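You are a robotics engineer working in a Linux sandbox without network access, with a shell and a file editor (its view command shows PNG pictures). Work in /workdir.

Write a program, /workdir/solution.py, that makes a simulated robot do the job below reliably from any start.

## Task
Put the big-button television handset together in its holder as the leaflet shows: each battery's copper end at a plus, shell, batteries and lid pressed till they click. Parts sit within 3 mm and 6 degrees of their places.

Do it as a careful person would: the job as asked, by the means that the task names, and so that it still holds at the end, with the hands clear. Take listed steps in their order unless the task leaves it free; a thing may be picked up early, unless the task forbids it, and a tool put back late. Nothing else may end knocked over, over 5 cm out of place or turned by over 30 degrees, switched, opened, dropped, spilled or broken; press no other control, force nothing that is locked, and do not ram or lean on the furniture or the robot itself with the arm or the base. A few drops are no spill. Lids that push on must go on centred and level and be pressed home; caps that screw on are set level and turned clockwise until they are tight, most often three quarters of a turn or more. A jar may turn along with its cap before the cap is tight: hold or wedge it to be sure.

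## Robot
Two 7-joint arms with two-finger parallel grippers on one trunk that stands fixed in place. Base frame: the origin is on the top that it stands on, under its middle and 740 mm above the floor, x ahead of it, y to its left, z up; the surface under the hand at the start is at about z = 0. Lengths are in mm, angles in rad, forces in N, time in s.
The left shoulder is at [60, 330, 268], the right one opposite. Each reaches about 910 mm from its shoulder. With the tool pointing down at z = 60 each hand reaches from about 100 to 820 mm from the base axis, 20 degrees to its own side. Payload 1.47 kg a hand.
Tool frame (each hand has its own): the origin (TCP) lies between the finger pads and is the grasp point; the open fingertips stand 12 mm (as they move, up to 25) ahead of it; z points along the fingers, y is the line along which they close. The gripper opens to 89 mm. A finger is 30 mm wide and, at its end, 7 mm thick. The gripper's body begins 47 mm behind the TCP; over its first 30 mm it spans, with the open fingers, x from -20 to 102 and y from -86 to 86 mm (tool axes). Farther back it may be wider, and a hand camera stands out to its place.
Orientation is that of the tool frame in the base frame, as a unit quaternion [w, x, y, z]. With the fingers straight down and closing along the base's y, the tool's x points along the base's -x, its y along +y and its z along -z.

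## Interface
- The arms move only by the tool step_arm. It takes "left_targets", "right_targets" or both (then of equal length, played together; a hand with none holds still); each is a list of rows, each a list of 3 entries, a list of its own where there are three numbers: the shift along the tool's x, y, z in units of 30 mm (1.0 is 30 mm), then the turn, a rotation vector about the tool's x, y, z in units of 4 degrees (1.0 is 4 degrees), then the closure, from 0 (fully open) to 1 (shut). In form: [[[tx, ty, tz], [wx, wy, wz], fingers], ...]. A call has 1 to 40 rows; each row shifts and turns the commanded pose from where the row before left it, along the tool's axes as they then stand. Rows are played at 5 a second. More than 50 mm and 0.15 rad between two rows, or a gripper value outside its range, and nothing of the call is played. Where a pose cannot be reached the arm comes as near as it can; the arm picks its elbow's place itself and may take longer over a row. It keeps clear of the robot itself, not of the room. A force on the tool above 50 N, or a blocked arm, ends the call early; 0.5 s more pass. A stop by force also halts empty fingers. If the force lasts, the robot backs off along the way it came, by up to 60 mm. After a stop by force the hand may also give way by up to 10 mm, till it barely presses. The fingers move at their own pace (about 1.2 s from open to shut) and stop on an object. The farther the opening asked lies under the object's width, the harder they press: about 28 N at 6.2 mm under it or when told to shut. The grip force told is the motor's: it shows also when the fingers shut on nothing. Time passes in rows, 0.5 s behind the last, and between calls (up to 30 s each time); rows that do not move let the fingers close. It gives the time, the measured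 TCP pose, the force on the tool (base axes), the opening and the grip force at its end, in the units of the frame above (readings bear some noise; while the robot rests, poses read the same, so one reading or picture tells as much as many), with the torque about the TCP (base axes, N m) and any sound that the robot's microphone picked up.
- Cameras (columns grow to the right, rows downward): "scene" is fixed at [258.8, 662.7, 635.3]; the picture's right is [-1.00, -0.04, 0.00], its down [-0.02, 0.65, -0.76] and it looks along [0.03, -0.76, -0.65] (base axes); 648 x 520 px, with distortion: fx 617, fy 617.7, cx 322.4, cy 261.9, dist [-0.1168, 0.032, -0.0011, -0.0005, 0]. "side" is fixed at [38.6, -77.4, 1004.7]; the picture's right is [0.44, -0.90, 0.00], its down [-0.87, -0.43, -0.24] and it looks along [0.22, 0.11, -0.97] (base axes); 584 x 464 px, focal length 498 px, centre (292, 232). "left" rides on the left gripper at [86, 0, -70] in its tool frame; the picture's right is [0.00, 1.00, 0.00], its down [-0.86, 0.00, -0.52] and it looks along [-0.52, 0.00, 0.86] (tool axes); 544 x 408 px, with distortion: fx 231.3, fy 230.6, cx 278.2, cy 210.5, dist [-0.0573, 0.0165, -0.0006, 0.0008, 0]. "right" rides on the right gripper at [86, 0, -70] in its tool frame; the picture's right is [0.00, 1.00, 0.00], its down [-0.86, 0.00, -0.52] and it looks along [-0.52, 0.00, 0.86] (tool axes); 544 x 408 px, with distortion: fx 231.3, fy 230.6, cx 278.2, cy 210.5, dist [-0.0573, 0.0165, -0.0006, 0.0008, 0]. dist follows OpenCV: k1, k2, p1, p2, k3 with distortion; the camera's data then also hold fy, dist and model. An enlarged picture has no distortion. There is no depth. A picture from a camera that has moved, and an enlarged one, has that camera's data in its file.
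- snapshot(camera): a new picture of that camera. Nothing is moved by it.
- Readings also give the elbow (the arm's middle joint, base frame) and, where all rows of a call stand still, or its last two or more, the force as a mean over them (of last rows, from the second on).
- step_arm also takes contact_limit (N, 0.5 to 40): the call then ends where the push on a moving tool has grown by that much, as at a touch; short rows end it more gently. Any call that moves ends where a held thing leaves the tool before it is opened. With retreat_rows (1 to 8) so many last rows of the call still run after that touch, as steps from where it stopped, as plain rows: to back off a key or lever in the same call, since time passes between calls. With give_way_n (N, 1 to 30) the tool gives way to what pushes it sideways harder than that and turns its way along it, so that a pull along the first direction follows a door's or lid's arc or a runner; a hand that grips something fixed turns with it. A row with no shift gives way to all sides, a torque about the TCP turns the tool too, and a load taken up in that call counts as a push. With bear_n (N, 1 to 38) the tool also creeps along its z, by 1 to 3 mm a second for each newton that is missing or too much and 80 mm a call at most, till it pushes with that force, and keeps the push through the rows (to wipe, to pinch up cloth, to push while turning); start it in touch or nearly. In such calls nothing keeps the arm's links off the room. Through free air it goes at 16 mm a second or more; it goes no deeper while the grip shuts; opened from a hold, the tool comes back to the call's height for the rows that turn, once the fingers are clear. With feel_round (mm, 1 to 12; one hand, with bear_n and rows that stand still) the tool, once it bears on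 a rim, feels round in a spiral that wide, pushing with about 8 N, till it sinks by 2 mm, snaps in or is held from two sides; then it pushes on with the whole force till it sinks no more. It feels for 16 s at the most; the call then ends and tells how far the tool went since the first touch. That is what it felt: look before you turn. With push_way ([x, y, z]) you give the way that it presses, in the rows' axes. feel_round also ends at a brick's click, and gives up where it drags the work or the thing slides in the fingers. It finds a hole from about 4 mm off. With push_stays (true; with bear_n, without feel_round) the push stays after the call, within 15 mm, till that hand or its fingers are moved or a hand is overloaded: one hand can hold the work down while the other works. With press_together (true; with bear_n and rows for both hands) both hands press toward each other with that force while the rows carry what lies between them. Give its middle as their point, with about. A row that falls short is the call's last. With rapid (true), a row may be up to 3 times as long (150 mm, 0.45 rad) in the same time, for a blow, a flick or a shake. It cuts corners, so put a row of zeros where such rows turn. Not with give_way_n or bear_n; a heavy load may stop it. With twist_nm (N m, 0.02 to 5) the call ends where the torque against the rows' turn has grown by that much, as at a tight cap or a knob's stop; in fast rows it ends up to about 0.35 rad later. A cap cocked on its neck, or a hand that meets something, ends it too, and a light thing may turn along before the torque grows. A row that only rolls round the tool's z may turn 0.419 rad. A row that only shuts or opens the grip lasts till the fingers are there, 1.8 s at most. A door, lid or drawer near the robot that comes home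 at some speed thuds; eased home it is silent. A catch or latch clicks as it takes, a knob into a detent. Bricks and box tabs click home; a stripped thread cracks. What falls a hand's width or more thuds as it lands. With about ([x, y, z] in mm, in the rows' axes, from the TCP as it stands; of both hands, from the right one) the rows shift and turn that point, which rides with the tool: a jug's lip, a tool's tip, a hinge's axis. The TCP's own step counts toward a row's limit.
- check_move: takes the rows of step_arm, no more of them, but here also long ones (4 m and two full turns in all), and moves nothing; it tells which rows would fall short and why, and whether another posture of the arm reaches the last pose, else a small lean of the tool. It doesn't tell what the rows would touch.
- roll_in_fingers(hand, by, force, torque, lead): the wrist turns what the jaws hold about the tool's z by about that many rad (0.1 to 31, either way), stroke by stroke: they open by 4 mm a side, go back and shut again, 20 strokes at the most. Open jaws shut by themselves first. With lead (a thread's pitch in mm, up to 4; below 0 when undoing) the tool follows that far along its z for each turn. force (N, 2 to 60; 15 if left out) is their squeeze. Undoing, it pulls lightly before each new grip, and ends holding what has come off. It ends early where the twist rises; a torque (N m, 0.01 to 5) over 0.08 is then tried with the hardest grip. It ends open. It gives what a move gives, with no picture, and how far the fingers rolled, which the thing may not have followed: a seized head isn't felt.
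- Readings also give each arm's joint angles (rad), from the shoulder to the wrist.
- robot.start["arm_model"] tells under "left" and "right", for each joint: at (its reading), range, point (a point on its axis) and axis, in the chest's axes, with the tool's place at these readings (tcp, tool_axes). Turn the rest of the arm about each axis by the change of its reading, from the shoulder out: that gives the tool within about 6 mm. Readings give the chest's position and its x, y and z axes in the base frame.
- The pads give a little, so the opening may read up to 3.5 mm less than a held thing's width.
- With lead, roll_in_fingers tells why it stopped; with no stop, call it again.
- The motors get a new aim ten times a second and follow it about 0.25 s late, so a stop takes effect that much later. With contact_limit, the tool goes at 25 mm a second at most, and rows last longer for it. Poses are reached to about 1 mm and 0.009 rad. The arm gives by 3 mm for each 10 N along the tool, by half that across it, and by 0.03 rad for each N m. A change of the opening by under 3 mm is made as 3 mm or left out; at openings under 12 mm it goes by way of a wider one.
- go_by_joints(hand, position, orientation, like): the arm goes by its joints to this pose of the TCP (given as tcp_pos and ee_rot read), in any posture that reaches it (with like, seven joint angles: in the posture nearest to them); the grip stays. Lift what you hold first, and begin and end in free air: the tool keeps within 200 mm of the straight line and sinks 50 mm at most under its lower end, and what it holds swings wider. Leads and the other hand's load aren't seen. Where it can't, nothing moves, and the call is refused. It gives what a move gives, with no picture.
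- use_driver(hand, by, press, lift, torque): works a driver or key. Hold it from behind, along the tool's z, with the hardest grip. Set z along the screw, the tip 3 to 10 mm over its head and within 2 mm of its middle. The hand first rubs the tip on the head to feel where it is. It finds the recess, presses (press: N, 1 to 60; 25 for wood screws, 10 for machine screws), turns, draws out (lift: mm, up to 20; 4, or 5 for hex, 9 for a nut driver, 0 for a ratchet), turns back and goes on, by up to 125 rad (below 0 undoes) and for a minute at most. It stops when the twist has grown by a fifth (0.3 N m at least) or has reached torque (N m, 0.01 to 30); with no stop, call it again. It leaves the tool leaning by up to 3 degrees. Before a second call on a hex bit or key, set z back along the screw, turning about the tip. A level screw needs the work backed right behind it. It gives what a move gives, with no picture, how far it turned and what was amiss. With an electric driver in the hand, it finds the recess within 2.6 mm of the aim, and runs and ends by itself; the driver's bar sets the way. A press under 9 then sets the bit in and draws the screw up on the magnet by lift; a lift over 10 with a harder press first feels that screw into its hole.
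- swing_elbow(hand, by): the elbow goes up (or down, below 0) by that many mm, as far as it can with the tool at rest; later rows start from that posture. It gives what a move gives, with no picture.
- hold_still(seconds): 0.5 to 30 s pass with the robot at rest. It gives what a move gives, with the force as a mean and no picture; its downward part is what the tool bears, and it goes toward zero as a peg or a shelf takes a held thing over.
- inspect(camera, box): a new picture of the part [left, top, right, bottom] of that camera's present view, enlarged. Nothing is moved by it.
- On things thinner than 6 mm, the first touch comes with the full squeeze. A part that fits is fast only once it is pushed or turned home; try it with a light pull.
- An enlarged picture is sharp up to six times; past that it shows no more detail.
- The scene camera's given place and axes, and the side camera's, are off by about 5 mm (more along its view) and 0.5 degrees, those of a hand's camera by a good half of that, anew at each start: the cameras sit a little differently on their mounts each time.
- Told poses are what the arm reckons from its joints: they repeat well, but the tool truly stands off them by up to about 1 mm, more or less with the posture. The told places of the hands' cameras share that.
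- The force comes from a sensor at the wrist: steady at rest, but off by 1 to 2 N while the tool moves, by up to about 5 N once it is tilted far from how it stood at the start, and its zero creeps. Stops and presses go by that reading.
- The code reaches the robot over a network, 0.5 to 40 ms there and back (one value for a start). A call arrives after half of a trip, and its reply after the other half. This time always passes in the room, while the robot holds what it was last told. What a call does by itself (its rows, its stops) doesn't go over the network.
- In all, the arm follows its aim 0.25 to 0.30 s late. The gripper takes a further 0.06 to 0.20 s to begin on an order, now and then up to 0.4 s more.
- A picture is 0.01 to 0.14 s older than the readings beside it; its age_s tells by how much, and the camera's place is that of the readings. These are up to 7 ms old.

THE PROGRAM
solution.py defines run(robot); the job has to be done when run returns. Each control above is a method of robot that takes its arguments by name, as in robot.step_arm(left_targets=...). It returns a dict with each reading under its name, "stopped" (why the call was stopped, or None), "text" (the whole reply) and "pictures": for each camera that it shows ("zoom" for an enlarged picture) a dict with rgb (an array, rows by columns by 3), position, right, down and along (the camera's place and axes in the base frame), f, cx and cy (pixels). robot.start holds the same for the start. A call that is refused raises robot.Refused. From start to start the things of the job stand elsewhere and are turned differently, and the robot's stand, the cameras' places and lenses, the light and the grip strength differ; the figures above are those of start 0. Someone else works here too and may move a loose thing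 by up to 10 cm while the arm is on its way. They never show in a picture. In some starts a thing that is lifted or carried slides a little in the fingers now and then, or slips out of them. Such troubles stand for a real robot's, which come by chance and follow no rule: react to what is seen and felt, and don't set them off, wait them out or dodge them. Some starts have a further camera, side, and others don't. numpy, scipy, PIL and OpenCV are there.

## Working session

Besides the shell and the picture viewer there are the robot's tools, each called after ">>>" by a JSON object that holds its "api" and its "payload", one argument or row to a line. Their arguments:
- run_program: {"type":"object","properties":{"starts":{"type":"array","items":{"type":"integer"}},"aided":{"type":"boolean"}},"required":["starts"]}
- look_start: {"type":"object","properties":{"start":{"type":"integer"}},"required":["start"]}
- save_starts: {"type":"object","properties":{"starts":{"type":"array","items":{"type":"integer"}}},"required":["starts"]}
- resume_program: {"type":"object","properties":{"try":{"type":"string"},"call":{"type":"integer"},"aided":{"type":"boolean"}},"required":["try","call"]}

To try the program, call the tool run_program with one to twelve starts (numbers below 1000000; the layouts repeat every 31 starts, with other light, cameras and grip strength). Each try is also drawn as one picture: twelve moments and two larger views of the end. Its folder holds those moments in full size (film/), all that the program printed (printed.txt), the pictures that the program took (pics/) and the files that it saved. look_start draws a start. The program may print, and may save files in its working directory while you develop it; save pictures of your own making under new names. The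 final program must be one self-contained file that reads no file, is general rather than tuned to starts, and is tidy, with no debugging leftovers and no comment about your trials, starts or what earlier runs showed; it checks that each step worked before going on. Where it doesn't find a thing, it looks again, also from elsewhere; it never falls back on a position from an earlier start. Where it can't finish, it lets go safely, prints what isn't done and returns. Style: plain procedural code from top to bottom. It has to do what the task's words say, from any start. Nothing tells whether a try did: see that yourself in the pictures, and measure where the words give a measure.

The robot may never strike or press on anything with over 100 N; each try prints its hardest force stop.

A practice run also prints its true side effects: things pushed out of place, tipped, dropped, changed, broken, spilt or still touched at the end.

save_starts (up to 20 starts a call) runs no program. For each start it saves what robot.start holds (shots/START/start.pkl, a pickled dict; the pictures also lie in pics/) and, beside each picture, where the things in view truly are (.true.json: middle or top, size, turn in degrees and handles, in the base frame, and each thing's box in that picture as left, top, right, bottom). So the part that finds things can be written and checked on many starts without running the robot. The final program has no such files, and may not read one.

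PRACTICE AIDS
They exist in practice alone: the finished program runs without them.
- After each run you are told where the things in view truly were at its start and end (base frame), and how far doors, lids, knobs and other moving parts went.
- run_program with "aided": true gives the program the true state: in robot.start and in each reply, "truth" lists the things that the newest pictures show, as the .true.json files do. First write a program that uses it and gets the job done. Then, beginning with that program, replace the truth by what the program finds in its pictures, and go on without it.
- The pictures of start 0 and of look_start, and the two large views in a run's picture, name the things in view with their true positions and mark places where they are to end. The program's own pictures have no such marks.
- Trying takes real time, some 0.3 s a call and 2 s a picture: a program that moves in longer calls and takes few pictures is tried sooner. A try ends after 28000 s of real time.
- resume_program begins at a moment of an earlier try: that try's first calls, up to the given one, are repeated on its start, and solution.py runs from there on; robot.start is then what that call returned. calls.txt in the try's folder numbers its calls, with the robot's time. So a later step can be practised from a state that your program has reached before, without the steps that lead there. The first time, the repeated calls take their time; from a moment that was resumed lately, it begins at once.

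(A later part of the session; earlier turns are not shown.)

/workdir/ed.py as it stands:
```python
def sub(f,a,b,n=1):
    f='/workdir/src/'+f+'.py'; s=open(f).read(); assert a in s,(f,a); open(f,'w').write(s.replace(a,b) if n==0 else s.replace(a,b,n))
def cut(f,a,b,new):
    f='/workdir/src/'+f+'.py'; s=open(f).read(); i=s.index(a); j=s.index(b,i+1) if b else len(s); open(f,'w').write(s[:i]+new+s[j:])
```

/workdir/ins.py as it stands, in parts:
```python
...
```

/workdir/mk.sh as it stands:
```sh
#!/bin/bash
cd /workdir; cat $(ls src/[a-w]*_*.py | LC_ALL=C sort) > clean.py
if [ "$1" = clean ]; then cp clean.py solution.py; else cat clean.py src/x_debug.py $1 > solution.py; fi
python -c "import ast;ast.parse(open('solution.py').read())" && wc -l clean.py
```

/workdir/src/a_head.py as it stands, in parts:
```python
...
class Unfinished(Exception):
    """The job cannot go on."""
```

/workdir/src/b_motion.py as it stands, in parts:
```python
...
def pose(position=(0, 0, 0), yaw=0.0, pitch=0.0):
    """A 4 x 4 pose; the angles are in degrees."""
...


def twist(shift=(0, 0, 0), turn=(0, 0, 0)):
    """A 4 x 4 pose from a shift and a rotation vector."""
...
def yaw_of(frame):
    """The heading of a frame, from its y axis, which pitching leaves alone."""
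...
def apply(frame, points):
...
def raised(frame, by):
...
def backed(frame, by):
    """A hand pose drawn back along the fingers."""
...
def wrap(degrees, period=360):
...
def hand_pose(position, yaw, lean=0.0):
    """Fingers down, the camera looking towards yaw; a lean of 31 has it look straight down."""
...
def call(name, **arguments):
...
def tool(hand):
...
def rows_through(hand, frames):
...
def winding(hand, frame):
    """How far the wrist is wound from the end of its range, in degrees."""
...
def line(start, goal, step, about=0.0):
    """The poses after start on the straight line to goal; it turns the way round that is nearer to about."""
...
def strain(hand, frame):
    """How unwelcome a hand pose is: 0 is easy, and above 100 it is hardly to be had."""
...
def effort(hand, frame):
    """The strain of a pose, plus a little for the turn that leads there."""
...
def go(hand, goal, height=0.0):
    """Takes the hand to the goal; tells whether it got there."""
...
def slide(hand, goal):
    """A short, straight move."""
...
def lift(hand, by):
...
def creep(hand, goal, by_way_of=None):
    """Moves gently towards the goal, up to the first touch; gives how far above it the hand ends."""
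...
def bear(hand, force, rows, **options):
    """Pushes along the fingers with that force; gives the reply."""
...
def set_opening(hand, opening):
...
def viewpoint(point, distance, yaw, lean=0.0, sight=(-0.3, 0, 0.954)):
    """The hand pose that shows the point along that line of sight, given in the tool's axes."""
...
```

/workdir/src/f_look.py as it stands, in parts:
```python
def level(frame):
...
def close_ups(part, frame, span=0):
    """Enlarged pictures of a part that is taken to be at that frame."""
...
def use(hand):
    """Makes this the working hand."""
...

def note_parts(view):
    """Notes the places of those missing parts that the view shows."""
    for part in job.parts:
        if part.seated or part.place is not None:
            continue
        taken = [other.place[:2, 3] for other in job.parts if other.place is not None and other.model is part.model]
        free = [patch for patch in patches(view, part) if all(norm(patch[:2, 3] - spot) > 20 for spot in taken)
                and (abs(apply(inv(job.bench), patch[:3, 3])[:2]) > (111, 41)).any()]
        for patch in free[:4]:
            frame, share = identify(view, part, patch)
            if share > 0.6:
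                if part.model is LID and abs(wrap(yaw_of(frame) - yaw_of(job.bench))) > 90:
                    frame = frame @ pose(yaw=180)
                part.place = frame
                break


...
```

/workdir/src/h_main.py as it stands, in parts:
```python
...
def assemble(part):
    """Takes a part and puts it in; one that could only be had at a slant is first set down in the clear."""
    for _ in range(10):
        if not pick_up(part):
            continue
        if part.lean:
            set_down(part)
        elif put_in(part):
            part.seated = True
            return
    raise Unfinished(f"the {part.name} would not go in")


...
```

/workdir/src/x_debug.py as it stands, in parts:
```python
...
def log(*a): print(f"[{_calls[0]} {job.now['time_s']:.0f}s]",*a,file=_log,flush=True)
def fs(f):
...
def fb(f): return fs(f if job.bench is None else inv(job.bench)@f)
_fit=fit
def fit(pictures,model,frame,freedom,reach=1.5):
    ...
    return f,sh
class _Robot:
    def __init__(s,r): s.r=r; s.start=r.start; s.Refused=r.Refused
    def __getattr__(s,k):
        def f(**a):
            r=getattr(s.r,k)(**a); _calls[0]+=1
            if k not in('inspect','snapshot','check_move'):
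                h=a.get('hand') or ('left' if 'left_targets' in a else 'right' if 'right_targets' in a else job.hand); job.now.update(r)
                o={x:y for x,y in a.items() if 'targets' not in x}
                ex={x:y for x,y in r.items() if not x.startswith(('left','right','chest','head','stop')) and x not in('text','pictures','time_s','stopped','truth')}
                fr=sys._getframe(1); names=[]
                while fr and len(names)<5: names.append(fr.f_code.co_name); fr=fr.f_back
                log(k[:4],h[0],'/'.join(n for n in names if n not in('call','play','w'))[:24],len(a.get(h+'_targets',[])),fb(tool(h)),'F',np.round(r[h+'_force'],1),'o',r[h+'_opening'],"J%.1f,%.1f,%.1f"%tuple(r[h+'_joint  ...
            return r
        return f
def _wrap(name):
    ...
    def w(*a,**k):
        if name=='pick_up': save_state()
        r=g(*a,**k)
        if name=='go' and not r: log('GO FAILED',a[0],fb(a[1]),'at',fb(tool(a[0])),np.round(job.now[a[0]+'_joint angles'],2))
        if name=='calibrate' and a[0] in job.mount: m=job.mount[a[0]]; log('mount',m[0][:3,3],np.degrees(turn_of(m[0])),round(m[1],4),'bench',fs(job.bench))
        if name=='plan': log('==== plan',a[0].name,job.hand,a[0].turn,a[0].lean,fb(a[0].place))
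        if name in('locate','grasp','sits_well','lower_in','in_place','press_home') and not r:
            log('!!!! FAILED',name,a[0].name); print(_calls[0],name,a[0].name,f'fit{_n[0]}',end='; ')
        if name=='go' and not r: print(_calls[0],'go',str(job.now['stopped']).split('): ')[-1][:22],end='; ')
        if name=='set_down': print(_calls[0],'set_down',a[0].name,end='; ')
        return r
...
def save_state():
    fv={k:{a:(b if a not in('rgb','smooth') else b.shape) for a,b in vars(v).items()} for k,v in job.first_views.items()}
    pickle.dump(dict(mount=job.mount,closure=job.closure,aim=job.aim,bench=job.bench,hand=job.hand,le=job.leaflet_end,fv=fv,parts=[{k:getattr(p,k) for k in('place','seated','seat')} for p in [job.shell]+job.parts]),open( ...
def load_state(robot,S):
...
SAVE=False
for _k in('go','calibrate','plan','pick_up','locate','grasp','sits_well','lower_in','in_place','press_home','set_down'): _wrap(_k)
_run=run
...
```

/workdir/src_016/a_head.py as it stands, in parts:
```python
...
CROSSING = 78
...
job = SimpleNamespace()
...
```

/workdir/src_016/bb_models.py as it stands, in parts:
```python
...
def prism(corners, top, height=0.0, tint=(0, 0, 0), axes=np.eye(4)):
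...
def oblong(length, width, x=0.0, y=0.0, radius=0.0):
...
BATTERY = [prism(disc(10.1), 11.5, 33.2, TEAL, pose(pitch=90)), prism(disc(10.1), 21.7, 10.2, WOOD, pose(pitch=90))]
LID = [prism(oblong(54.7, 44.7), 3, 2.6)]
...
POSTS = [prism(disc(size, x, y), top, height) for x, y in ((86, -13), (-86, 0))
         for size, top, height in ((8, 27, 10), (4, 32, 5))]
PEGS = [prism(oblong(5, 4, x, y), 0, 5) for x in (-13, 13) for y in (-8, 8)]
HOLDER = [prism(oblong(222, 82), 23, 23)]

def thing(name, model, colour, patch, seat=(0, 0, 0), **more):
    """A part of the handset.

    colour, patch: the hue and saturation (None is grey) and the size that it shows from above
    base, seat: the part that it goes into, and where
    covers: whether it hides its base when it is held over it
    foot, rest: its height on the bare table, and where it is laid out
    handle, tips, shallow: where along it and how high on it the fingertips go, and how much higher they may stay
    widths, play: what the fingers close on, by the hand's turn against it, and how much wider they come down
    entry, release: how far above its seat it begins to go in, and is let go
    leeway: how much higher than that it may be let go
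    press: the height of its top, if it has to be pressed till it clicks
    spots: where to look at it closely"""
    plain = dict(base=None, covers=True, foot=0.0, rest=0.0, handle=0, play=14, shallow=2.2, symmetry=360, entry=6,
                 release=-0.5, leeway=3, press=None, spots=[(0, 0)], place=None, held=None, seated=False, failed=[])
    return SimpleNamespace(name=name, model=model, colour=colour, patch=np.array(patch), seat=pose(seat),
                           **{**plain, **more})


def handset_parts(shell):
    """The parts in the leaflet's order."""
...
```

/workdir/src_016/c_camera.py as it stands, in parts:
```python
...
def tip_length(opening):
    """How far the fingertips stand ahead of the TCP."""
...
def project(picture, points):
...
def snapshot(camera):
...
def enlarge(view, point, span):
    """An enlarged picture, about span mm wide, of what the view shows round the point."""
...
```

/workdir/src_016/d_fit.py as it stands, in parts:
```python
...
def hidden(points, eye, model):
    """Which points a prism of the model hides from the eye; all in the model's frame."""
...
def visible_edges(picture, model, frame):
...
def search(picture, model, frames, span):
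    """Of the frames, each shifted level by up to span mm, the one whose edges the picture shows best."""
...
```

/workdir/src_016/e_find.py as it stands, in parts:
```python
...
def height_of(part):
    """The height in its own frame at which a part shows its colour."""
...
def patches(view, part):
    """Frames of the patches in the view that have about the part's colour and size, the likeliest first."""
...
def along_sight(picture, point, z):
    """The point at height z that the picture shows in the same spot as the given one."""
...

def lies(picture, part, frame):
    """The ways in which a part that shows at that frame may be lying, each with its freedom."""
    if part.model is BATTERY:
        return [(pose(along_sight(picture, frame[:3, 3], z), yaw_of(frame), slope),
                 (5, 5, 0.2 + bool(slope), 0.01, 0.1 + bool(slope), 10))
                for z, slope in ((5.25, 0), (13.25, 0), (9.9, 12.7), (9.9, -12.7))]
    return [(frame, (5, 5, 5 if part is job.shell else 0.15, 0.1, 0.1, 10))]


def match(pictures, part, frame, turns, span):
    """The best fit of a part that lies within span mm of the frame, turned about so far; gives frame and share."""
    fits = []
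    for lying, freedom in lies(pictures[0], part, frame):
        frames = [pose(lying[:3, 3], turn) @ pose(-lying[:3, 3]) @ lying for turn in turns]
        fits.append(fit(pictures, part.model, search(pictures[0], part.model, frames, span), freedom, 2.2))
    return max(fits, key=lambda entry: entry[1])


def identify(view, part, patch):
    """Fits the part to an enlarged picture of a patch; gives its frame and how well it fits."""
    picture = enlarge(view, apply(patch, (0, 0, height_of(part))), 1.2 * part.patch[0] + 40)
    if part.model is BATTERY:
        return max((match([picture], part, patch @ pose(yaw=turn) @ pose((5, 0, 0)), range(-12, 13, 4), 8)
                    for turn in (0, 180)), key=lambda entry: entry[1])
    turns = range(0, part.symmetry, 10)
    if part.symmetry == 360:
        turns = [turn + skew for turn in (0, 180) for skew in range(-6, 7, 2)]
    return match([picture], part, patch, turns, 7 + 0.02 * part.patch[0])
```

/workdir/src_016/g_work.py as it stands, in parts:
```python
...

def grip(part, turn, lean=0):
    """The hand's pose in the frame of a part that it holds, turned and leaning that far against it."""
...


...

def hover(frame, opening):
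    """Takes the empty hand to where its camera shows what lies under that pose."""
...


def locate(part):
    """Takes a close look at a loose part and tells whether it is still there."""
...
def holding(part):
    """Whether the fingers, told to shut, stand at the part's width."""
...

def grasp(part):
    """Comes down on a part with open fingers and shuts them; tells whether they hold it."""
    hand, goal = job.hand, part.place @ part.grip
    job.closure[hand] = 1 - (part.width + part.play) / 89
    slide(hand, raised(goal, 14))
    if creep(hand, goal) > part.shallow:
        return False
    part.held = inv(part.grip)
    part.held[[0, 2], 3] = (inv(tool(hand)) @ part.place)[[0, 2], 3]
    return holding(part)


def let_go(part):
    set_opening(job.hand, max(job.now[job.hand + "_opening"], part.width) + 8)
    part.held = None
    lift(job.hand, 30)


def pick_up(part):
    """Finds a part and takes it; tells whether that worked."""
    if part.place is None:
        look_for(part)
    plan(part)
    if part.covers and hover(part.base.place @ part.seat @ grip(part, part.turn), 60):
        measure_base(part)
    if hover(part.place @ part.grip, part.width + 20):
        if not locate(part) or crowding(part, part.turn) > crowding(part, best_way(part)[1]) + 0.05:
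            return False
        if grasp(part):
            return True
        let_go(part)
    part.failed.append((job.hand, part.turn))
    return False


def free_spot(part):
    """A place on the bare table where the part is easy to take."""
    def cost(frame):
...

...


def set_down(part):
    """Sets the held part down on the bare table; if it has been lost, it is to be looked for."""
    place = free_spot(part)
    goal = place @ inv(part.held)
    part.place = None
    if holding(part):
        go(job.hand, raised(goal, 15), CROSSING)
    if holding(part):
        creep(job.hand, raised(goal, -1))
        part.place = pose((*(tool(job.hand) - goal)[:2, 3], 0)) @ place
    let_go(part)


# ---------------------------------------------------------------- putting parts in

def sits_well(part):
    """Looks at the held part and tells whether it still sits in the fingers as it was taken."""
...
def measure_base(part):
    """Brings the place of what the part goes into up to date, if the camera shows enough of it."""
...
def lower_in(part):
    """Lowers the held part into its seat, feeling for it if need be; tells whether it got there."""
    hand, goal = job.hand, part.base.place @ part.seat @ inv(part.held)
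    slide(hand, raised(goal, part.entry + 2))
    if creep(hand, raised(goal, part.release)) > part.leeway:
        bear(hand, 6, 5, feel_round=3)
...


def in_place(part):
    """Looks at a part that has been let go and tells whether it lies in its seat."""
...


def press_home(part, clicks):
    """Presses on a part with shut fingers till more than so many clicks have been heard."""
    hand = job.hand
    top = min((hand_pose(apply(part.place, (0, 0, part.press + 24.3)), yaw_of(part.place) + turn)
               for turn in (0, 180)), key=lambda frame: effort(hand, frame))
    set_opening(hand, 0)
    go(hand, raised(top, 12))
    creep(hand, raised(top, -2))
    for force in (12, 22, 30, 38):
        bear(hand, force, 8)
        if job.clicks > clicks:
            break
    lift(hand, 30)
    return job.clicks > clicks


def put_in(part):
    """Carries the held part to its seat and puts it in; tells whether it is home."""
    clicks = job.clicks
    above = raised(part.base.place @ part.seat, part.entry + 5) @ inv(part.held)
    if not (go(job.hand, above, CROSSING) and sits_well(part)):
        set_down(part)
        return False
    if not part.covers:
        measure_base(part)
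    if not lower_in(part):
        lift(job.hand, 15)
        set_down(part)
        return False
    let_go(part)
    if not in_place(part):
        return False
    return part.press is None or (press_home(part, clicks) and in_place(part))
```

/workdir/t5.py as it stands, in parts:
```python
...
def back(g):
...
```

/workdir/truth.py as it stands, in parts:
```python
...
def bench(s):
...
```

```bash
cd /workdir; python - <<'E'
from ed import *
sub('bb_models','HOLDER = [prism(oblong(222, 82), 23, 23)]','BENCH = [prism(oblong(222, 82), 23, 23), prism(oblong(3000, 3000), 0, 50)]')
sub('bb_models','''    spots: where to look at it closely"""
    plain = dict(base=None, covers=True, foot=0.0, rest=0.0, handle=0, play=14, shallow=2.2, symmetry=360, entry=6,
                 release=-0.5, leeway=3, press=None, spots=[(0, 0)], place=None, held=None, seated=False, failed=[])
''','''    spots: where to look at it closely
    place, held: its frame on the bench and in the hand, while these are known
    trail: the frames near which it may have fallen, and may lie anyhow
    way, failed: the way of taking it that is planned, and those that did not work"""
    plain = dict(base=None, covers=True, foot=0.0, rest=0.0, handle=0, play=14, shallow=2.2, symmetry=360, entry=6,
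                 release=-0.5, leeway=3, press=None, spots=[(0, 0)], place=None, held=None, trail=[], way=None,
                 failed=[], seated=False)
''')
cut('e_find','def lies','def identify','''def lies(picture, part, frame):
    """The ways in which a part that shows at that frame may be lying, each with its freedom and a handicap."""
    def lie(z, roll=0.0, pitch=0.0):
        middle = along_sight(picture, apply(frame, (0, 0, height_of(part))), z + height_of(part))
        return pose(middle, yaw_of(frame), pitch) @ twist(turn=(np.radians(roll), 0, 0)) @ pose((0, 0, -height_of(part)))

    ways = [(lie(z), (5, 5, 5 if part is job.shell else 0.15, 0.1, 0.1, 10), 0) for z in {part.rest, part.foot}]
    roll, pitch = np.minimum(900 / part.patch[::-1], 25)
    if part.model is BATTERY:
        roll = 0
        ways += [(lie(z, 0, slope), (5, 5, 0.2 + bool(slope), 0.01, 0.1 + bool(slope), 10), 0)
                 for z, slope in ((13.25, 0), (9.9, 12.7), (9.9, -12.7))]
    if part.trail:
        levels = part.foot + np.array((0, 12, 24, 42) if job.back.seated else (0, 12, 24))
        askew = [lie(*way) for way in product(levels, {0, roll, -roll}, (0, pitch, -pitch))]
        ways += [(lying, (6, 6, 10, roll + 0.01, pitch, 15), 0.05) for lying in (frame, *askew)]
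    return ways


def match(pictures, part, frame, turns, span):
    """The best fit of a part that lies within span mm of the frame, turned about so far; gives frame and share."""
    fits = []
    for lying, freedom, handicap in lies(pictures[0], part, frame):
        frames = [pose(lying[:3, 3], turn) @ pose(-lying[:3, 3]) @ lying for turn in turns]
        found = search(pictures[0], part.model, frames, span)
        if handicap:
            found, _ = fit(pictures, part.model, found, freedom, 2.2 + 0.02 * part.patch[0])
        found, share = fit(pictures, part.model, found, freedom, 2.2)
        fits.append((found, share - handicap))
    return max(fits, key=lambda entry: entry[1])


''')
cut('e_find','def identify',None,'''def identify(view, part, patch):
    """Fits the part to an enlarged picture of a patch; gives its frame and how well it fits."""
    span = 14 if part.trail else 7 + 0.02 * part.patch[0]
    picture = enlarge(view, apply(patch, (0, 0, height_of(part))), 1.2 * part.patch[0] + 26 + 2 * span)
    if part.model is BATTERY:
        return max((match([picture], part, patch @ pose(yaw=turn) @ pose((5, 0, 0)), range(-12, 13, 4), span)
                    for turn in (0, 180)), key=lambda entry: entry[1])
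    turns = range(0, part.symmetry, 10)
    if part.symmetry == 360:
        skews = range(-15, 16, 3) if part.trail else range(-6, 7, 2)
        turns = [turn + skew for turn in (0, 180) for skew in skews]
    return match([picture], part, patch, turns, span)
''')
cut('f_look','def note_parts',None,'''def pick_out(view, part):
    """The frame at which the view shows a missing part, or None."""
    def is_new(frame):
        return all(norm(frame[:3, 3] - other.place[:3, 3]) > 7 for other in job.parts if other.place is not None)

    spots = [patch for patch in patches(view, part)
             if is_new(patch) and (part.trail or (abs(apply(inv(job.bench), patch[:3, 3])[:2]) > (111, 41)).any())]
    best, most = None, 0.6
    for spot in spots[:4] + part.trail:
        frame, share = identify(view, part, spot)
        if share > most and is_new(frame):
            best, most = frame, share
        if most > 0.72:
            break
    if best is not None and part.model is LID and abs(wrap(yaw_of(best) - yaw_of(job.bench))) > 90:
        return best @ pose(yaw=180)
    return best


def look_at(point, distance, heading):
    """Has the working hand look down on the point, along the heading if that is easy; notes the parts in view."""
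    def cost(frame):
        return effort(job.hand, frame) + 10 * abs(np.sin(np.radians(yaw_of(frame) - heading)))

    frame = min((viewpoint(point, distance, heading + turn, lean) for turn in range(0, 360, 30) for lean in (15, 0)),
                key=cost)
    if strain(job.hand, frame) < 60:
        job.closure[job.hand] = 0.0
        go(job.hand, frame, 100)
        view = snapshot(job.hand)
        for part in job.parts:
            if part.place is None:
                part.place = pick_out(view, part)


def look_for(part):
    """Looks where a part may have fallen, then over the table from one place after another, till it shows."""
    across = yaw_of(job.bench) + 90
    looks = [(apply(job.bench, (*spot, 0)), 340, across) for spot in (
        (0, -120), (0, 60), (-190, -20), (190, -60), (-170, -170), (60, -220), (-200, 130), (0, 0))]
    if part.trail:
        middle = np.mean([frame[:3, 3] for frame in part.trail], 0)
        looks = [(middle, 200 + 0.4 * part.patch[0], heading) for heading in (across, across + 90)] + looks
    for look in looks:
        look_at(*look)
        if part.place is not None:
            return
    if part.trail:
        raise Unfinished(f"the {part.name} was not found")
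    lose(part, [job.bench])
    look_for(part)


def lose(part, frames):
    """Notes that a part may have fallen near those frames."""
    part.place, part.trail = None, []
    for frame in frames:
        spot = raised(level(frame), part.foot + 15)
        if all(norm(spot[:3, 3] - other[:3, 3]) > 12 for other in part.trail):
            part.trail.append(spot)
''')
cut('g_work','def grip','def hover','''# A way of taking a part is the hand, its turn against the part and its slant: how far it leans, is set off along the
# fingers' width and is turned off the square. A part that is taken at a slant is set down and taken anew.
SLANTS = sorted((60 * any(slant) + np.dot(np.abs(slant), (1.3, 1, 1)), slant)
                for slant in product((0, 22, -22, 35, -35), (0, 11, -11), (0, 25, -25)))


def grip(part, turn, lean=0, aside=0, skew=0):
    """The hand's pose in the frame of a part that it takes."""
    dip = min(part.patch[turn % 180 // 90] / 2, 15) * np.tan(np.radians(abs(lean)))
    fingertips = hand_pose((part.handle, 0, part.tips + max(dip - 1.9, 0)), turn + skew, lean)
    return fingertips @ pose((aside, 0, -tip_length(part.widths[turn % 180])))


def surroundings(part):
    """The models and frames of the things that stand about a part."""
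    things = [(other.model, other.place) for other in job.parts if other is not part and other.place is not None]
    if part.model is BATTERY and 12.5 < part.place[2, 3] < 14 and not part.trail:
        things.append((PEGS, part.place))
    return things + [(BENCH + POSTS, job.bench)]


def covered(points, things):
    """The share of the points that lie in or under one of the things."""
    return np.any([hidden(apply(inv(frame), points), apply(inv(frame), (0, 0, 1e5)), model)
                   for model, frame in things], 0).mean()


def crowding(part, frame, width):
    """How badly other things stand in the way of the fingers that come down on a part from that hand pose."""
    shares = []
    for margin in (0, 4):
        edge = (width + part.play) / 2 + margin
        fingers = [(x, side * y, tip_length(width) - back) for x in np.linspace(-16 - margin, 16 + margin, 9)
                   for side in (-1, 1) for y, back in ((width / 2 + 1, 0), (edge, 0), (edge + 7, 0), (edge + 12, 10))]
        shares.append(covered(apply(frame, fingers), surroundings(part)))
    return 150 * (shares[0] > 0) + 400 * shares[0] + 200 * shares[1]


def best_way(part):
    """The best way of taking a part and, where it fits several ways round, the best seat."""
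    seats = [part.seat @ pose(yaw=turn) for turn in range(0, 360, part.symmetry)]
    best, least = None, np.inf
    for (awkwardness, slant), axis, half in product(SLANTS, part.widths, (0, 180)):
        if awkwardness - 40 > least or (slant[2] and part.covers):
            continue
        start = part.place @ grip(part, axis + half, *slant)
        failures = [(20, 60)[way[2] == slant] for way in part.failed if way[1] % 180 == axis]
        hindrance = awkwardness + crowding(part, start, part.widths[axis]) + 0.6 * part.widths[axis] + sum(failures)
        for hand, seat in product(job.mount, seats):
            way, end = (hand, axis + half, slant), part.base.place @ seat @ grip(part, axis + half)
            cost = (hindrance + effort(hand, start) + strain(hand, end) + 60 * (hand != job.hand)
                    + 0.08 * abs(winding(hand, start) - winding(hand, end))
                    + 80 * part.failed.count(way) - 40 * (way == part.way))
            if cost < least:
                best, least = (way, seat), cost
    return best


def plan(part):
    """Settles the way of taking a part. One that lies far back shows that the leaflet ends short of it."""
    x, y, _ = apply(inv(job.bench), part.place[:3, 3])
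    if y > 160:
        job.leaflet_end = np.clip(x + 25, job.leaflet_end, -175)
    part.way, part.seat = best_way(part)
    hand, part.turn, part.slant = part.way
    part.grip, part.width = grip(part, part.turn, *part.slant), part.widths[part.turn % 180]
    use(hand)


''')
cut('g_work','def grasp','def let_go','''def grasp(part):
    """Comes down on a part with open fingers and shuts them; tells whether they hold it."""
    hand, goal = job.hand, part.place @ part.grip
    deeper = 2 if part.trail else 0
    job.closure[hand] = 1 - (part.width + part.play) / 89
    if creep(hand, backed(goal, -deeper), backed(goal, 14)) > part.shallow + 2 * deeper:
        return False
    squared = part.place @ pose(yaw=part.slant[2])
    part.held = inv(goal) @ squared
    part.held[[0, 2], 3] = (inv(tool(hand)) @ squared)[[0, 2], 3]
    return holding(part)


''')
cut('g_work','def pick_up','def free_spot','''def pick_up(part):
    """Finds a part and takes it; tells whether that worked."""
    if part.place is None:
        look_for(part)
    plan(part)
    if part.covers and not part.trail and hover(part.base.place @ part.seat @ grip(part, part.turn), 60):
        measure_base(part)
    if hover(part.place @ part.grip, part.width + 20):
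        if not locate(part) or best_way(part)[0] != part.way:
            return False
        if grasp(part):
            return True
        let_go(part)
        part.trail = [part.place]
    part.failed.append(part.way)
    return False


''')
cut('g_work','def set_down','# -----','''def set_down(part):
    """Sets the held part down on the bare table; if it has been lost, notes where."""
    hand, place = job.hand, free_spot(part)
    goal = place @ inv(part.held)
    if holding(part):
        go(hand, raised(goal, 15), CROSSING)
    if holding(part):
        creep(hand, raised(goal, -5))
        part.place, part.trail = pose((*(tool(hand) - goal)[:2, 3], 0)) @ place, []
    else:
        lose(part, [frame @ part.held for frame in (*job.way, tool(hand)) if norm((frame - tool(hand))[:3, 3]) < 75])
    part.way, part.failed = None, []
    let_go(part)


''')
cut('g_work','def in_place','def press_home','''def shows_seated(part):
    """Whether the camera, from where it is, shows a part in its seat."""
    seat = part.base.place @ part.seat
    frame, share = fit(close_ups(part, seat), part.model, seat, (2, 2, 0.3, 0.3, 0.3, 3), 2.5)
    error = inv(seat) @ frame
    if share > (0.4 if part.press else 0.6) and norm(error[:3, 3]) < 2.8 and abs(yaw_of(error)) < 4.5:
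        part.place, part.trail = frame, []
    else:
        lose(part, [*part.trail, seat])
    return part.place is not None


''')
cut('g_work','def press_home',None,'''def press_home(part, clicks):
    """Presses on a part with shut fingers till more than so many clicks have been heard."""
    hand = job.hand
    top = min((hand_pose(apply(part.place, (0, 0, part.press + 24.3)), yaw_of(part.place) + turn)
               for turn in (0, 180)), key=lambda frame: effort(hand, frame))
    set_opening(hand, 0)
    go(hand, raised(top, 12))
    creep(hand, raised(top, -2))
    for force in (12, 22, 30, 38):
        bear(hand, force, 8)
        if job.clicks > clicks:
            break
    lift(hand, 30)


def put_in(part):
    """Carries the held part to its seat and puts it in; tells whether it is home."""
    clicks = job.clicks
    above = raised(part.base.place @ part.seat, part.entry + 5) @ inv(part.held)
    if go(job.hand, above, CROSSING) and sits_well(part) and lower_in(part):
        let_go(part)
    else:
        set_down(part)
        if part.place is not None:
            return False
    seat = part.base.place @ part.seat
    hover(seat @ part.grip, part.width + 24)
    if part.press is None:
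        return shows_seated(part)
    if shows_seated(part):
        press_home(part, clicks)
    if job.clicks == clicks:
        lose(part, [*part.trail, seat])
        return False
    part.place, part.trail = seat, []
    return True
''')
sub('g_work','''    hand, goal = job.hand, part.base.place @ part.seat @ inv(part.held)
    slide(hand, raised(goal, part.entry + 2))
    if creep(hand, raised(goal, part.release)) > part.leeway:''','''    if not part.covers:
        measure_base(part)
    hand, goal = job.hand, part.base.place @ part.seat @ inv(part.held)
    if creep(hand, raised(goal, part.release), raised(goal, part.entry + 2)) > part.leeway:''')
sub('h_main','''that could only be had at a slant is first set down in the clear."""
    for _ in range(10):''','''that lies askew or is hard to get at is first set down in the clear."""
    for _ in range(12):''')
sub('h_main','if part.lean:','if part.trail or any(part.slant):')
sub('x_debug',"a[0].turn,a[0].lean,","a[0].turn,a[0].slant,'TRAIL' if a[0].trail else '',")
sub('x_debug',"'in_place','press_home')","'shows_seated')")
sub('x_debug',"'in_place','press_home','set_down')","'shows_seated','set_down')")
sub('x_debug',"for k in('place','seated','seat')}","for k in('place','seated','seat','trail','failed','way')}")
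E
sed -i 's/in_place/shows_seated/g' ins.py; sed -n 1,200p src/x_debug.py | sed -n 8,22p | cut -c1-200
```

```text
    return f"({f[0,3]:.2f},{f[1,3]:.2f},{f[2,3]:.2f} y{yaw_of(f):.2f} t{np.degrees(np.arcsin(f[2,0])):.1f},{np.degrees(np.arcsin(f[2,1])):.1f})"
def fb(f): return fs(f if job.bench is None else inv(job.bench)@f)
_fit=fit
def fit(pictures,model,frame,freedom,reach=1.5):
    f,sh=_fit(pictures,model,frame,freedom,reach); _n[0]+=1
    name=next((k for k,v in globals().items() if v is model),'shell')
    log(f'fit#{_n[0]}',(sys._getframe(1).f_code.co_name if sys._getframe(1).f_code.co_name!='match' else sys._getframe(2).f_code.co_name),name,f'{sh:.2f}',fb(f),'d',fs(inv(frame)@f))
    ims=[]
    for p in pictures:
        im=(np.clip(p.rgb[:,:,::-1]/255*1.3,0,1)**0.7*255).astype(np.uint8).copy()
        pts=visible_edges(p,model,f)[0]
        for u in project(p,apply(f,pts)): cv2.circle(im,tuple(np.round(u*4).astype(int).tolist()),3,(0,255,255),-1,cv2.LINE_AA,2)
        ims.append(im)
    if SAVE: pickle.dump(([{**{k:v for k,v in vars(p).items() if k not in('smooth','rgb')},'png':cv2.imencode('.png',p.rgb)[1]} for p in pictures],name,model,frame,freedom,reach,f,job.bench,tool(job.h
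    cv2.imwrite(f'fit{_n[0]:03d}.jpg',np.hstack(ims))
```

```bash
cd /workdir; python - <<'E'
from ed import *
sub('g_work','if go(job.hand, above, CROSSING) and sits_well(part) and lower_in(part):','if go(job.hand, above, CROSSING) and sits_well(part) and (lower_in(part) or job.clicks > clicks):')
cut('x_debug','_fit=fit','class _Robot','''_fit=fit; _quiet=[False]
def _show(who,pictures,model,frame,f,sh,extra=None):
    _n[0]+=1
    name=next((k for k,v in globals().items() if v is model),'shell')
    log(f'fit#{_n[0]}',who,name,f'{sh:.2f}',fb(f),'d',fs(inv(frame)@f))
    ims=[]
    for p in pictures:
        im=(np.clip(p.rgb[:,:,::-1]/255*1.3,0,1)**0.7*255).astype(np.uint8).copy()
        pts=visible_edges(p,model,f)[0]
        for u in project(p,apply(f,pts)): cv2.circle(im,tuple(np.round(u*4).astype(int).tolist()),3,(0,255,255),-1,cv2.LINE_AA,2)
        ims.append(im)
    if extra is not None: pickle.dump(([{**{k:v for k,v in vars(p).items() if k not in('smooth','rgb')},'png':cv2.imencode('.png',p.rgb)[1]} for p in pictures],name,model,frame,extra,f,job.bench,tool(job.hand or 'left')),open(f'fit{_n[0]:03d}.pkl','wb'))
    cv2.imwrite(f'fit{_n[0]:03d}.jpg',np.hstack(ims))
def fit(pictures,model,frame,freedom,reach=1.5):
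    f,sh=_fit(pictures,model,frame,freedom,reach)
    if not _quiet[0]: _show(sys._getframe(1).f_code.co_name,pictures,model,frame,f,sh,(freedom,reach) if SAVE else None)
    return f,sh
_match=match
def match(pictures,part,frame,turns,span):
    _quiet[0]=True; f,sh=_match(pictures,part,frame,turns,span); _quiet[0]=False
    _show(sys._getframe(1).f_code.co_name.replace('<genexpr>','identify')+'*'*bool(part.trail),pictures,part.model,frame,f,sh,(part.name,list(turns),span,job.back.seated) if part.trail or SAVE else None)
    return f,sh
''')
open('drop.py','w').write('''
import random
_drop={}; _play=play; _assemble=assemble
def play(hand,frames,**o):
    if _drop and job.closure[hand]==1 and frames is getattr(job,'way',None) and sys._getframe(3).f_code.co_name=='put_in':
        part,d=_drop.pop('it')
        dense=[frames[0]]
        for f in frames[1:]: dense+=line(dense[-1],f,4)
        i=next(k for k,f in enumerate(dense) if norm((f-dense[-1])[:2,3])<=d and f[2,3]>=min(CROSSING,dense[-1][2,3])-1)
        a=dense[:i+1][::-1][::5][::-1]; b=dense[i+5::5][:2]
        fr=a+b; rows=rows_through(hand,fr)
        while len(rows)>38: call('step_arm',**{hand+'_targets':rows[:10]}); rows=rows[10:]
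        for r in rows[-len(b)-1:]: r[2]=1-(part.width+12)/89
        call('step_arm',**{hand+'_targets':rows}); job.aim[hand]=tool(hand); set_opening(hand,0)
        log('#### DROP',part.name,d,fb(dense[i]@part.held)); print('\\nDROP',part.name,int(d),_calls[0],end=': ')
        return {'stopped':'dropped'}
    return _play(hand,frames,**o)
def assemble(part):
    rng=random.Random(int(abs(job.bench[0,3]*1e5))+len(part.name)*7+job.parts.index(part))
    if part.name in DROPS: _drop['it']=(part,rng.uniform(*DROPS[part.name]))
    try: _assemble(part); print('ok',_calls[0],end=' ')
    except Unfinished as e: print('LOST',e,end=' '); part.seated=True; part.place=part.place if part.place is not None else part.base.place@part.seat
DROPS={n:(15,90) for n in('first rocker','second rocker','big button','orange button','green button','yellow button','blue button','circuit board','back shell','first battery','second battery','battery lid')}
DROPS['round button']=(20,200)
''')
E
python - <<'E'
s=open('/workdir/drop.py').read().replace("job.parts.index(part)","[p.name for p in job.parts].index(part.name)")
open('/workdir/drop.py','w').write(s)
E
./mk.sh
```

```text
1102 clean.py
```

>>> {"api": "run_program", "payload": {
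  "starts": [14,25,26]
}}

```text
start 14: the program ran to its end; ended at 185 s after 127 calls; force stops 9, the hardest at 74 N; side effects: router was pushed out of place; picture: runs/017_start14/film.png
truly, at the start (base frame, mm): round button middle [339.0, 78.0, 8.0], turned -100.0 degrees; rocker button middle [73.0, -13.0, 8.0], turned 102.0 degrees; rocker button middle [378.0, 99.0, 8.0], turned 108.0 degrees; big round button middle [282.0, 107.0, 8.0], turned -55.0 degrees; square button middle [519.0, 143.0, 8.0], turned 141.0 degrees; square button middle [228.0, -56.0, 8.0], turned 175.0 degrees; square button middle [172.0, 63.0, 8.0], turned -81.0 degrees; square button middle [402.0, 40.0, 8.0], turned -172.0 degrees; circuit board middle [419.0, -149.0, 17.0], turned -90.0 degrees; handset back shell middle [69.0, -108.0, 10.0], turned 4.0 degrees; copper-ended battery middle [201.0, -258.0, 13.0], turned 61.0 degrees; copper-ended battery middle [176.0, -343.0, 5.0], turned -27.0 degrees; battery lid middle [332.0, -259.0, 18.0], turned -83.0 degrees; router middle [524.0, -388.0, 80.0], turned -90.0 degrees; handset leaflet middle [570.0, -110.0, 133.0], turned -94.0 degrees; video plug middle [358.0, -403.0, 6.0], turned -90.0 degrees
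truly, at the end (base frame, mm): round button middle [316.0, -163.0, 19.0], turned 179.0 degrees; rocker button middle [73.0, -13.0, 8.0], turned 102.0 degrees; rocker button middle [318.0, -130.0, 19.0], turned 90.0 degrees; big round button middle [282.0, 107.0, 8.0], turned -55.0 degrees; square button middle [519.0, 146.0, 8.0], turned 144.0 degrees; square button middle [228.0, -56.0, 8.0], turned 175.0 degrees; square button middle [172.0, 63.0, 8.0], turned -81.0 degrees; square button middle [402.0, 40.0, 8.0], turned -172.0 degrees; circuit board middle [419.0, -149.0, 17.0], turned -90.0 degrees; handset back shell middle [69.0, -108.0, 10.0], turned 4.0 degrees; copper-ended battery middle [201.0, -258.0, 13.0], turned 61.0 degrees; copper-ended battery middle [176.0, -343.0, 5.0], turned -27.0 degrees; battery lid middle [332.0, -259.0, 18.0], turned -83.0 degrees; network plug middle [360.0, -573.0, 7.0], turned -90.0 degrees; video lead middle [244.0, -455.0, 3.0]; video plug middle [358.0, -507.0, 6.0], turned -90.0 degrees
60 locate round button fit31; 107 go the force on the tool ; 108 go the force on the tool ; 110 go None; 111 go the force on the tool ; 112 go the force on the tool ; 114 go the force on the tool ; 115 go None; 116 go the force on the tool ; 118 go the force on the tool ; 121 go the held thing left th; 123 go the force on the tool ; 125 go the force on the tool ; Stopped: the second rocker would not go in. Not fitted: second rocker, big button, orange button, green button, yellow button, blue button, circuit board, back shell, first battery, second battery, battery lid

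start 25: the program ran to its end; ended at 471 s after 329 calls; force stops 0; side effects: none; picture: runs/017_start25/film.png
truly, at the start (base frame, mm): round button middle [444.0, 104.0, 8.0], turned -113.0 degrees; rocker button middle [122.0, 183.0, 8.0], turned 1.0 degrees; rocker button middle [374.0, 172.0, 8.0], turned -13.0 degrees; big round button middle [325.0, 127.0, 8.0], turned -170.0 degrees; square button middle [432.0, 142.0, 8.0], turned 76.0 degrees; square button middle [254.0, 158.0, 8.0], turned -115.0 degrees; square button middle [365.0, 213.0, 8.0], turned -109.0 degrees; square button middle [380.0, 117.0, 8.0], turned 121.0 degrees; circuit board middle [453.0, -29.0, 17.0], turned -91.0 degrees; handset back shell middle [181.0, -35.0, 10.0], turned -100.0 degrees; copper-ended battery middle [145.0, -236.0, 5.0], turned 80.0 degrees; copper-ended battery middle [246.0, -321.0, 5.0], turned 130.0 degrees; battery lid middle [362.0, -222.0, 18.0], turned -92.0 degrees; handset front shell middle [355.0, -40.0, 24.0], turned -90.0 degrees; handset leaflet middle [615.0, -55.0, 133.0], turned -93.0 degrees; battery rest middle [312.0, -221.0, 9.0], turned -92.0 degrees
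truly, at the end (base frame, mm): round button middle [366.0, -113.0, 19.0], turned -93.0 degrees; rocker button middle [368.0, -80.0, 19.0], turned -90.0 degrees; rocker button middle [343.0, -80.0, 19.0], turned -90.0 degrees; big round button middle [355.0, -42.0, 19.0], turned 179.0 degrees; square button middle [368.0, -9.0, 19.0], turned 90.0 degrees; square button middle [343.0, -10.0, 19.0], turned -180.0 degrees; square button middle [368.0, 19.0, 19.0], turned -90.0 degrees; square button middle [343.0, 18.0, 19.0], turned 90.0 degrees; circuit board middle [355.0, -39.0, 32.0], turned -90.0 degrees; handset back shell middle [355.0, -40.0, 33.0], turned -90.0 degrees; copper-ended battery middle [362.0, 9.0, 37.0], turned 89.0 degrees; copper-ended battery middle [348.0, 9.0, 37.0], turned -90.0 degrees; battery lid middle [355.0, 9.0, 43.0], turned -90.0 degrees; network plug middle [410.0, -523.0, 7.0], turned -90.0 degrees; video lead middle [294.0, -405.0, 3.0]
71 go None; 73 go None; 84 set_down first rocker; 102 sits_well second rocker fit44; 108 set_down second rocker; 125 go the held thing left th; 129 set_down big button; 131 shows_seated big button fit50; 144 set_down big button; 271 go None; 276 go None; 291 set_down second battery; The handset is put together.

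start 26: the program ran to its end; ended at 373 s after 276 calls; force stops 0; side effects: none; picture: runs/017_start26/film.png
truly, at the start (base frame, mm): round button middle [402.0, 153.0, 8.0], turned 38.0 degrees; rocker button middle [167.0, 239.0, 8.0], turned -95.0 degrees; rocker button middle [327.0, 254.0, 8.0], turned -82.0 degrees; big round button middle [204.0, 100.0, 8.0], turned -124.0 degrees; square button middle [448.0, 249.0, 8.0], turned -33.0 degrees; square button middle [108.0, 128.0, 8.0], turned -53.0 degrees; square button middle [250.0, 203.0, 8.0], turned -8.0 degrees; square button middle [326.0, 198.0, 8.0], turned -122.0 degrees; circuit board middle [409.0, 6.0, 17.0], turned -89.0 degrees; handset back shell middle [125.0, -56.0, 10.0], turned -98.0 degrees; copper-ended battery middle [211.0, -236.0, 5.0], turned 133.0 degrees; copper-ended battery middle [340.0, -163.0, 13.0], turned -80.0 degrees; battery lid middle [389.0, -162.0, 18.0], turned -82.0 degrees; handset leaflet middle [569.0, 6.0, 133.0], turned -88.0 degrees; router middle [524.0, -288.0, 80.0], turned -90.0 degrees; battery rest middle [340.0, -168.0, 9.0], turned -82.0 degrees
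truly, at the end (base frame, mm): round button middle [317.0, -63.0, 19.0], turned 1.0 degrees; rocker button middle [318.0, -31.0, 19.0], turned -90.0 degrees; rocker button middle [293.0, -30.0, 19.0], turned -90.0 degrees; big round button middle [305.0, 8.0, 19.0], turned -90.0 degrees; square button middle [318.0, 39.0, 19.0], turned 0.0 degrees; square button middle [293.0, 39.0, 19.0], turned 0.0 degrees; square button middle [318.0, 67.0, 19.0], turned 0.0 degrees; square button middle [293.0, 67.0, 19.0], turned 180.0 degrees; circuit board middle [306.0, 10.0, 32.0], turned -90.0 degrees; handset back shell middle [306.0, 10.0, 33.0], turned -90.0 degrees; copper-ended battery middle [299.0, 59.0, 37.0], turned -90.0 degrees; copper-ended battery middle [313.0, 59.0, 37.0], turned 90.0 degrees; battery lid middle [306.0, 58.0, 44.0], turned -90.0 degrees; network plug middle [360.0, -473.0, 7.0], turned -90.0 degrees
69 set_down first rocker; The handset is put together.
```

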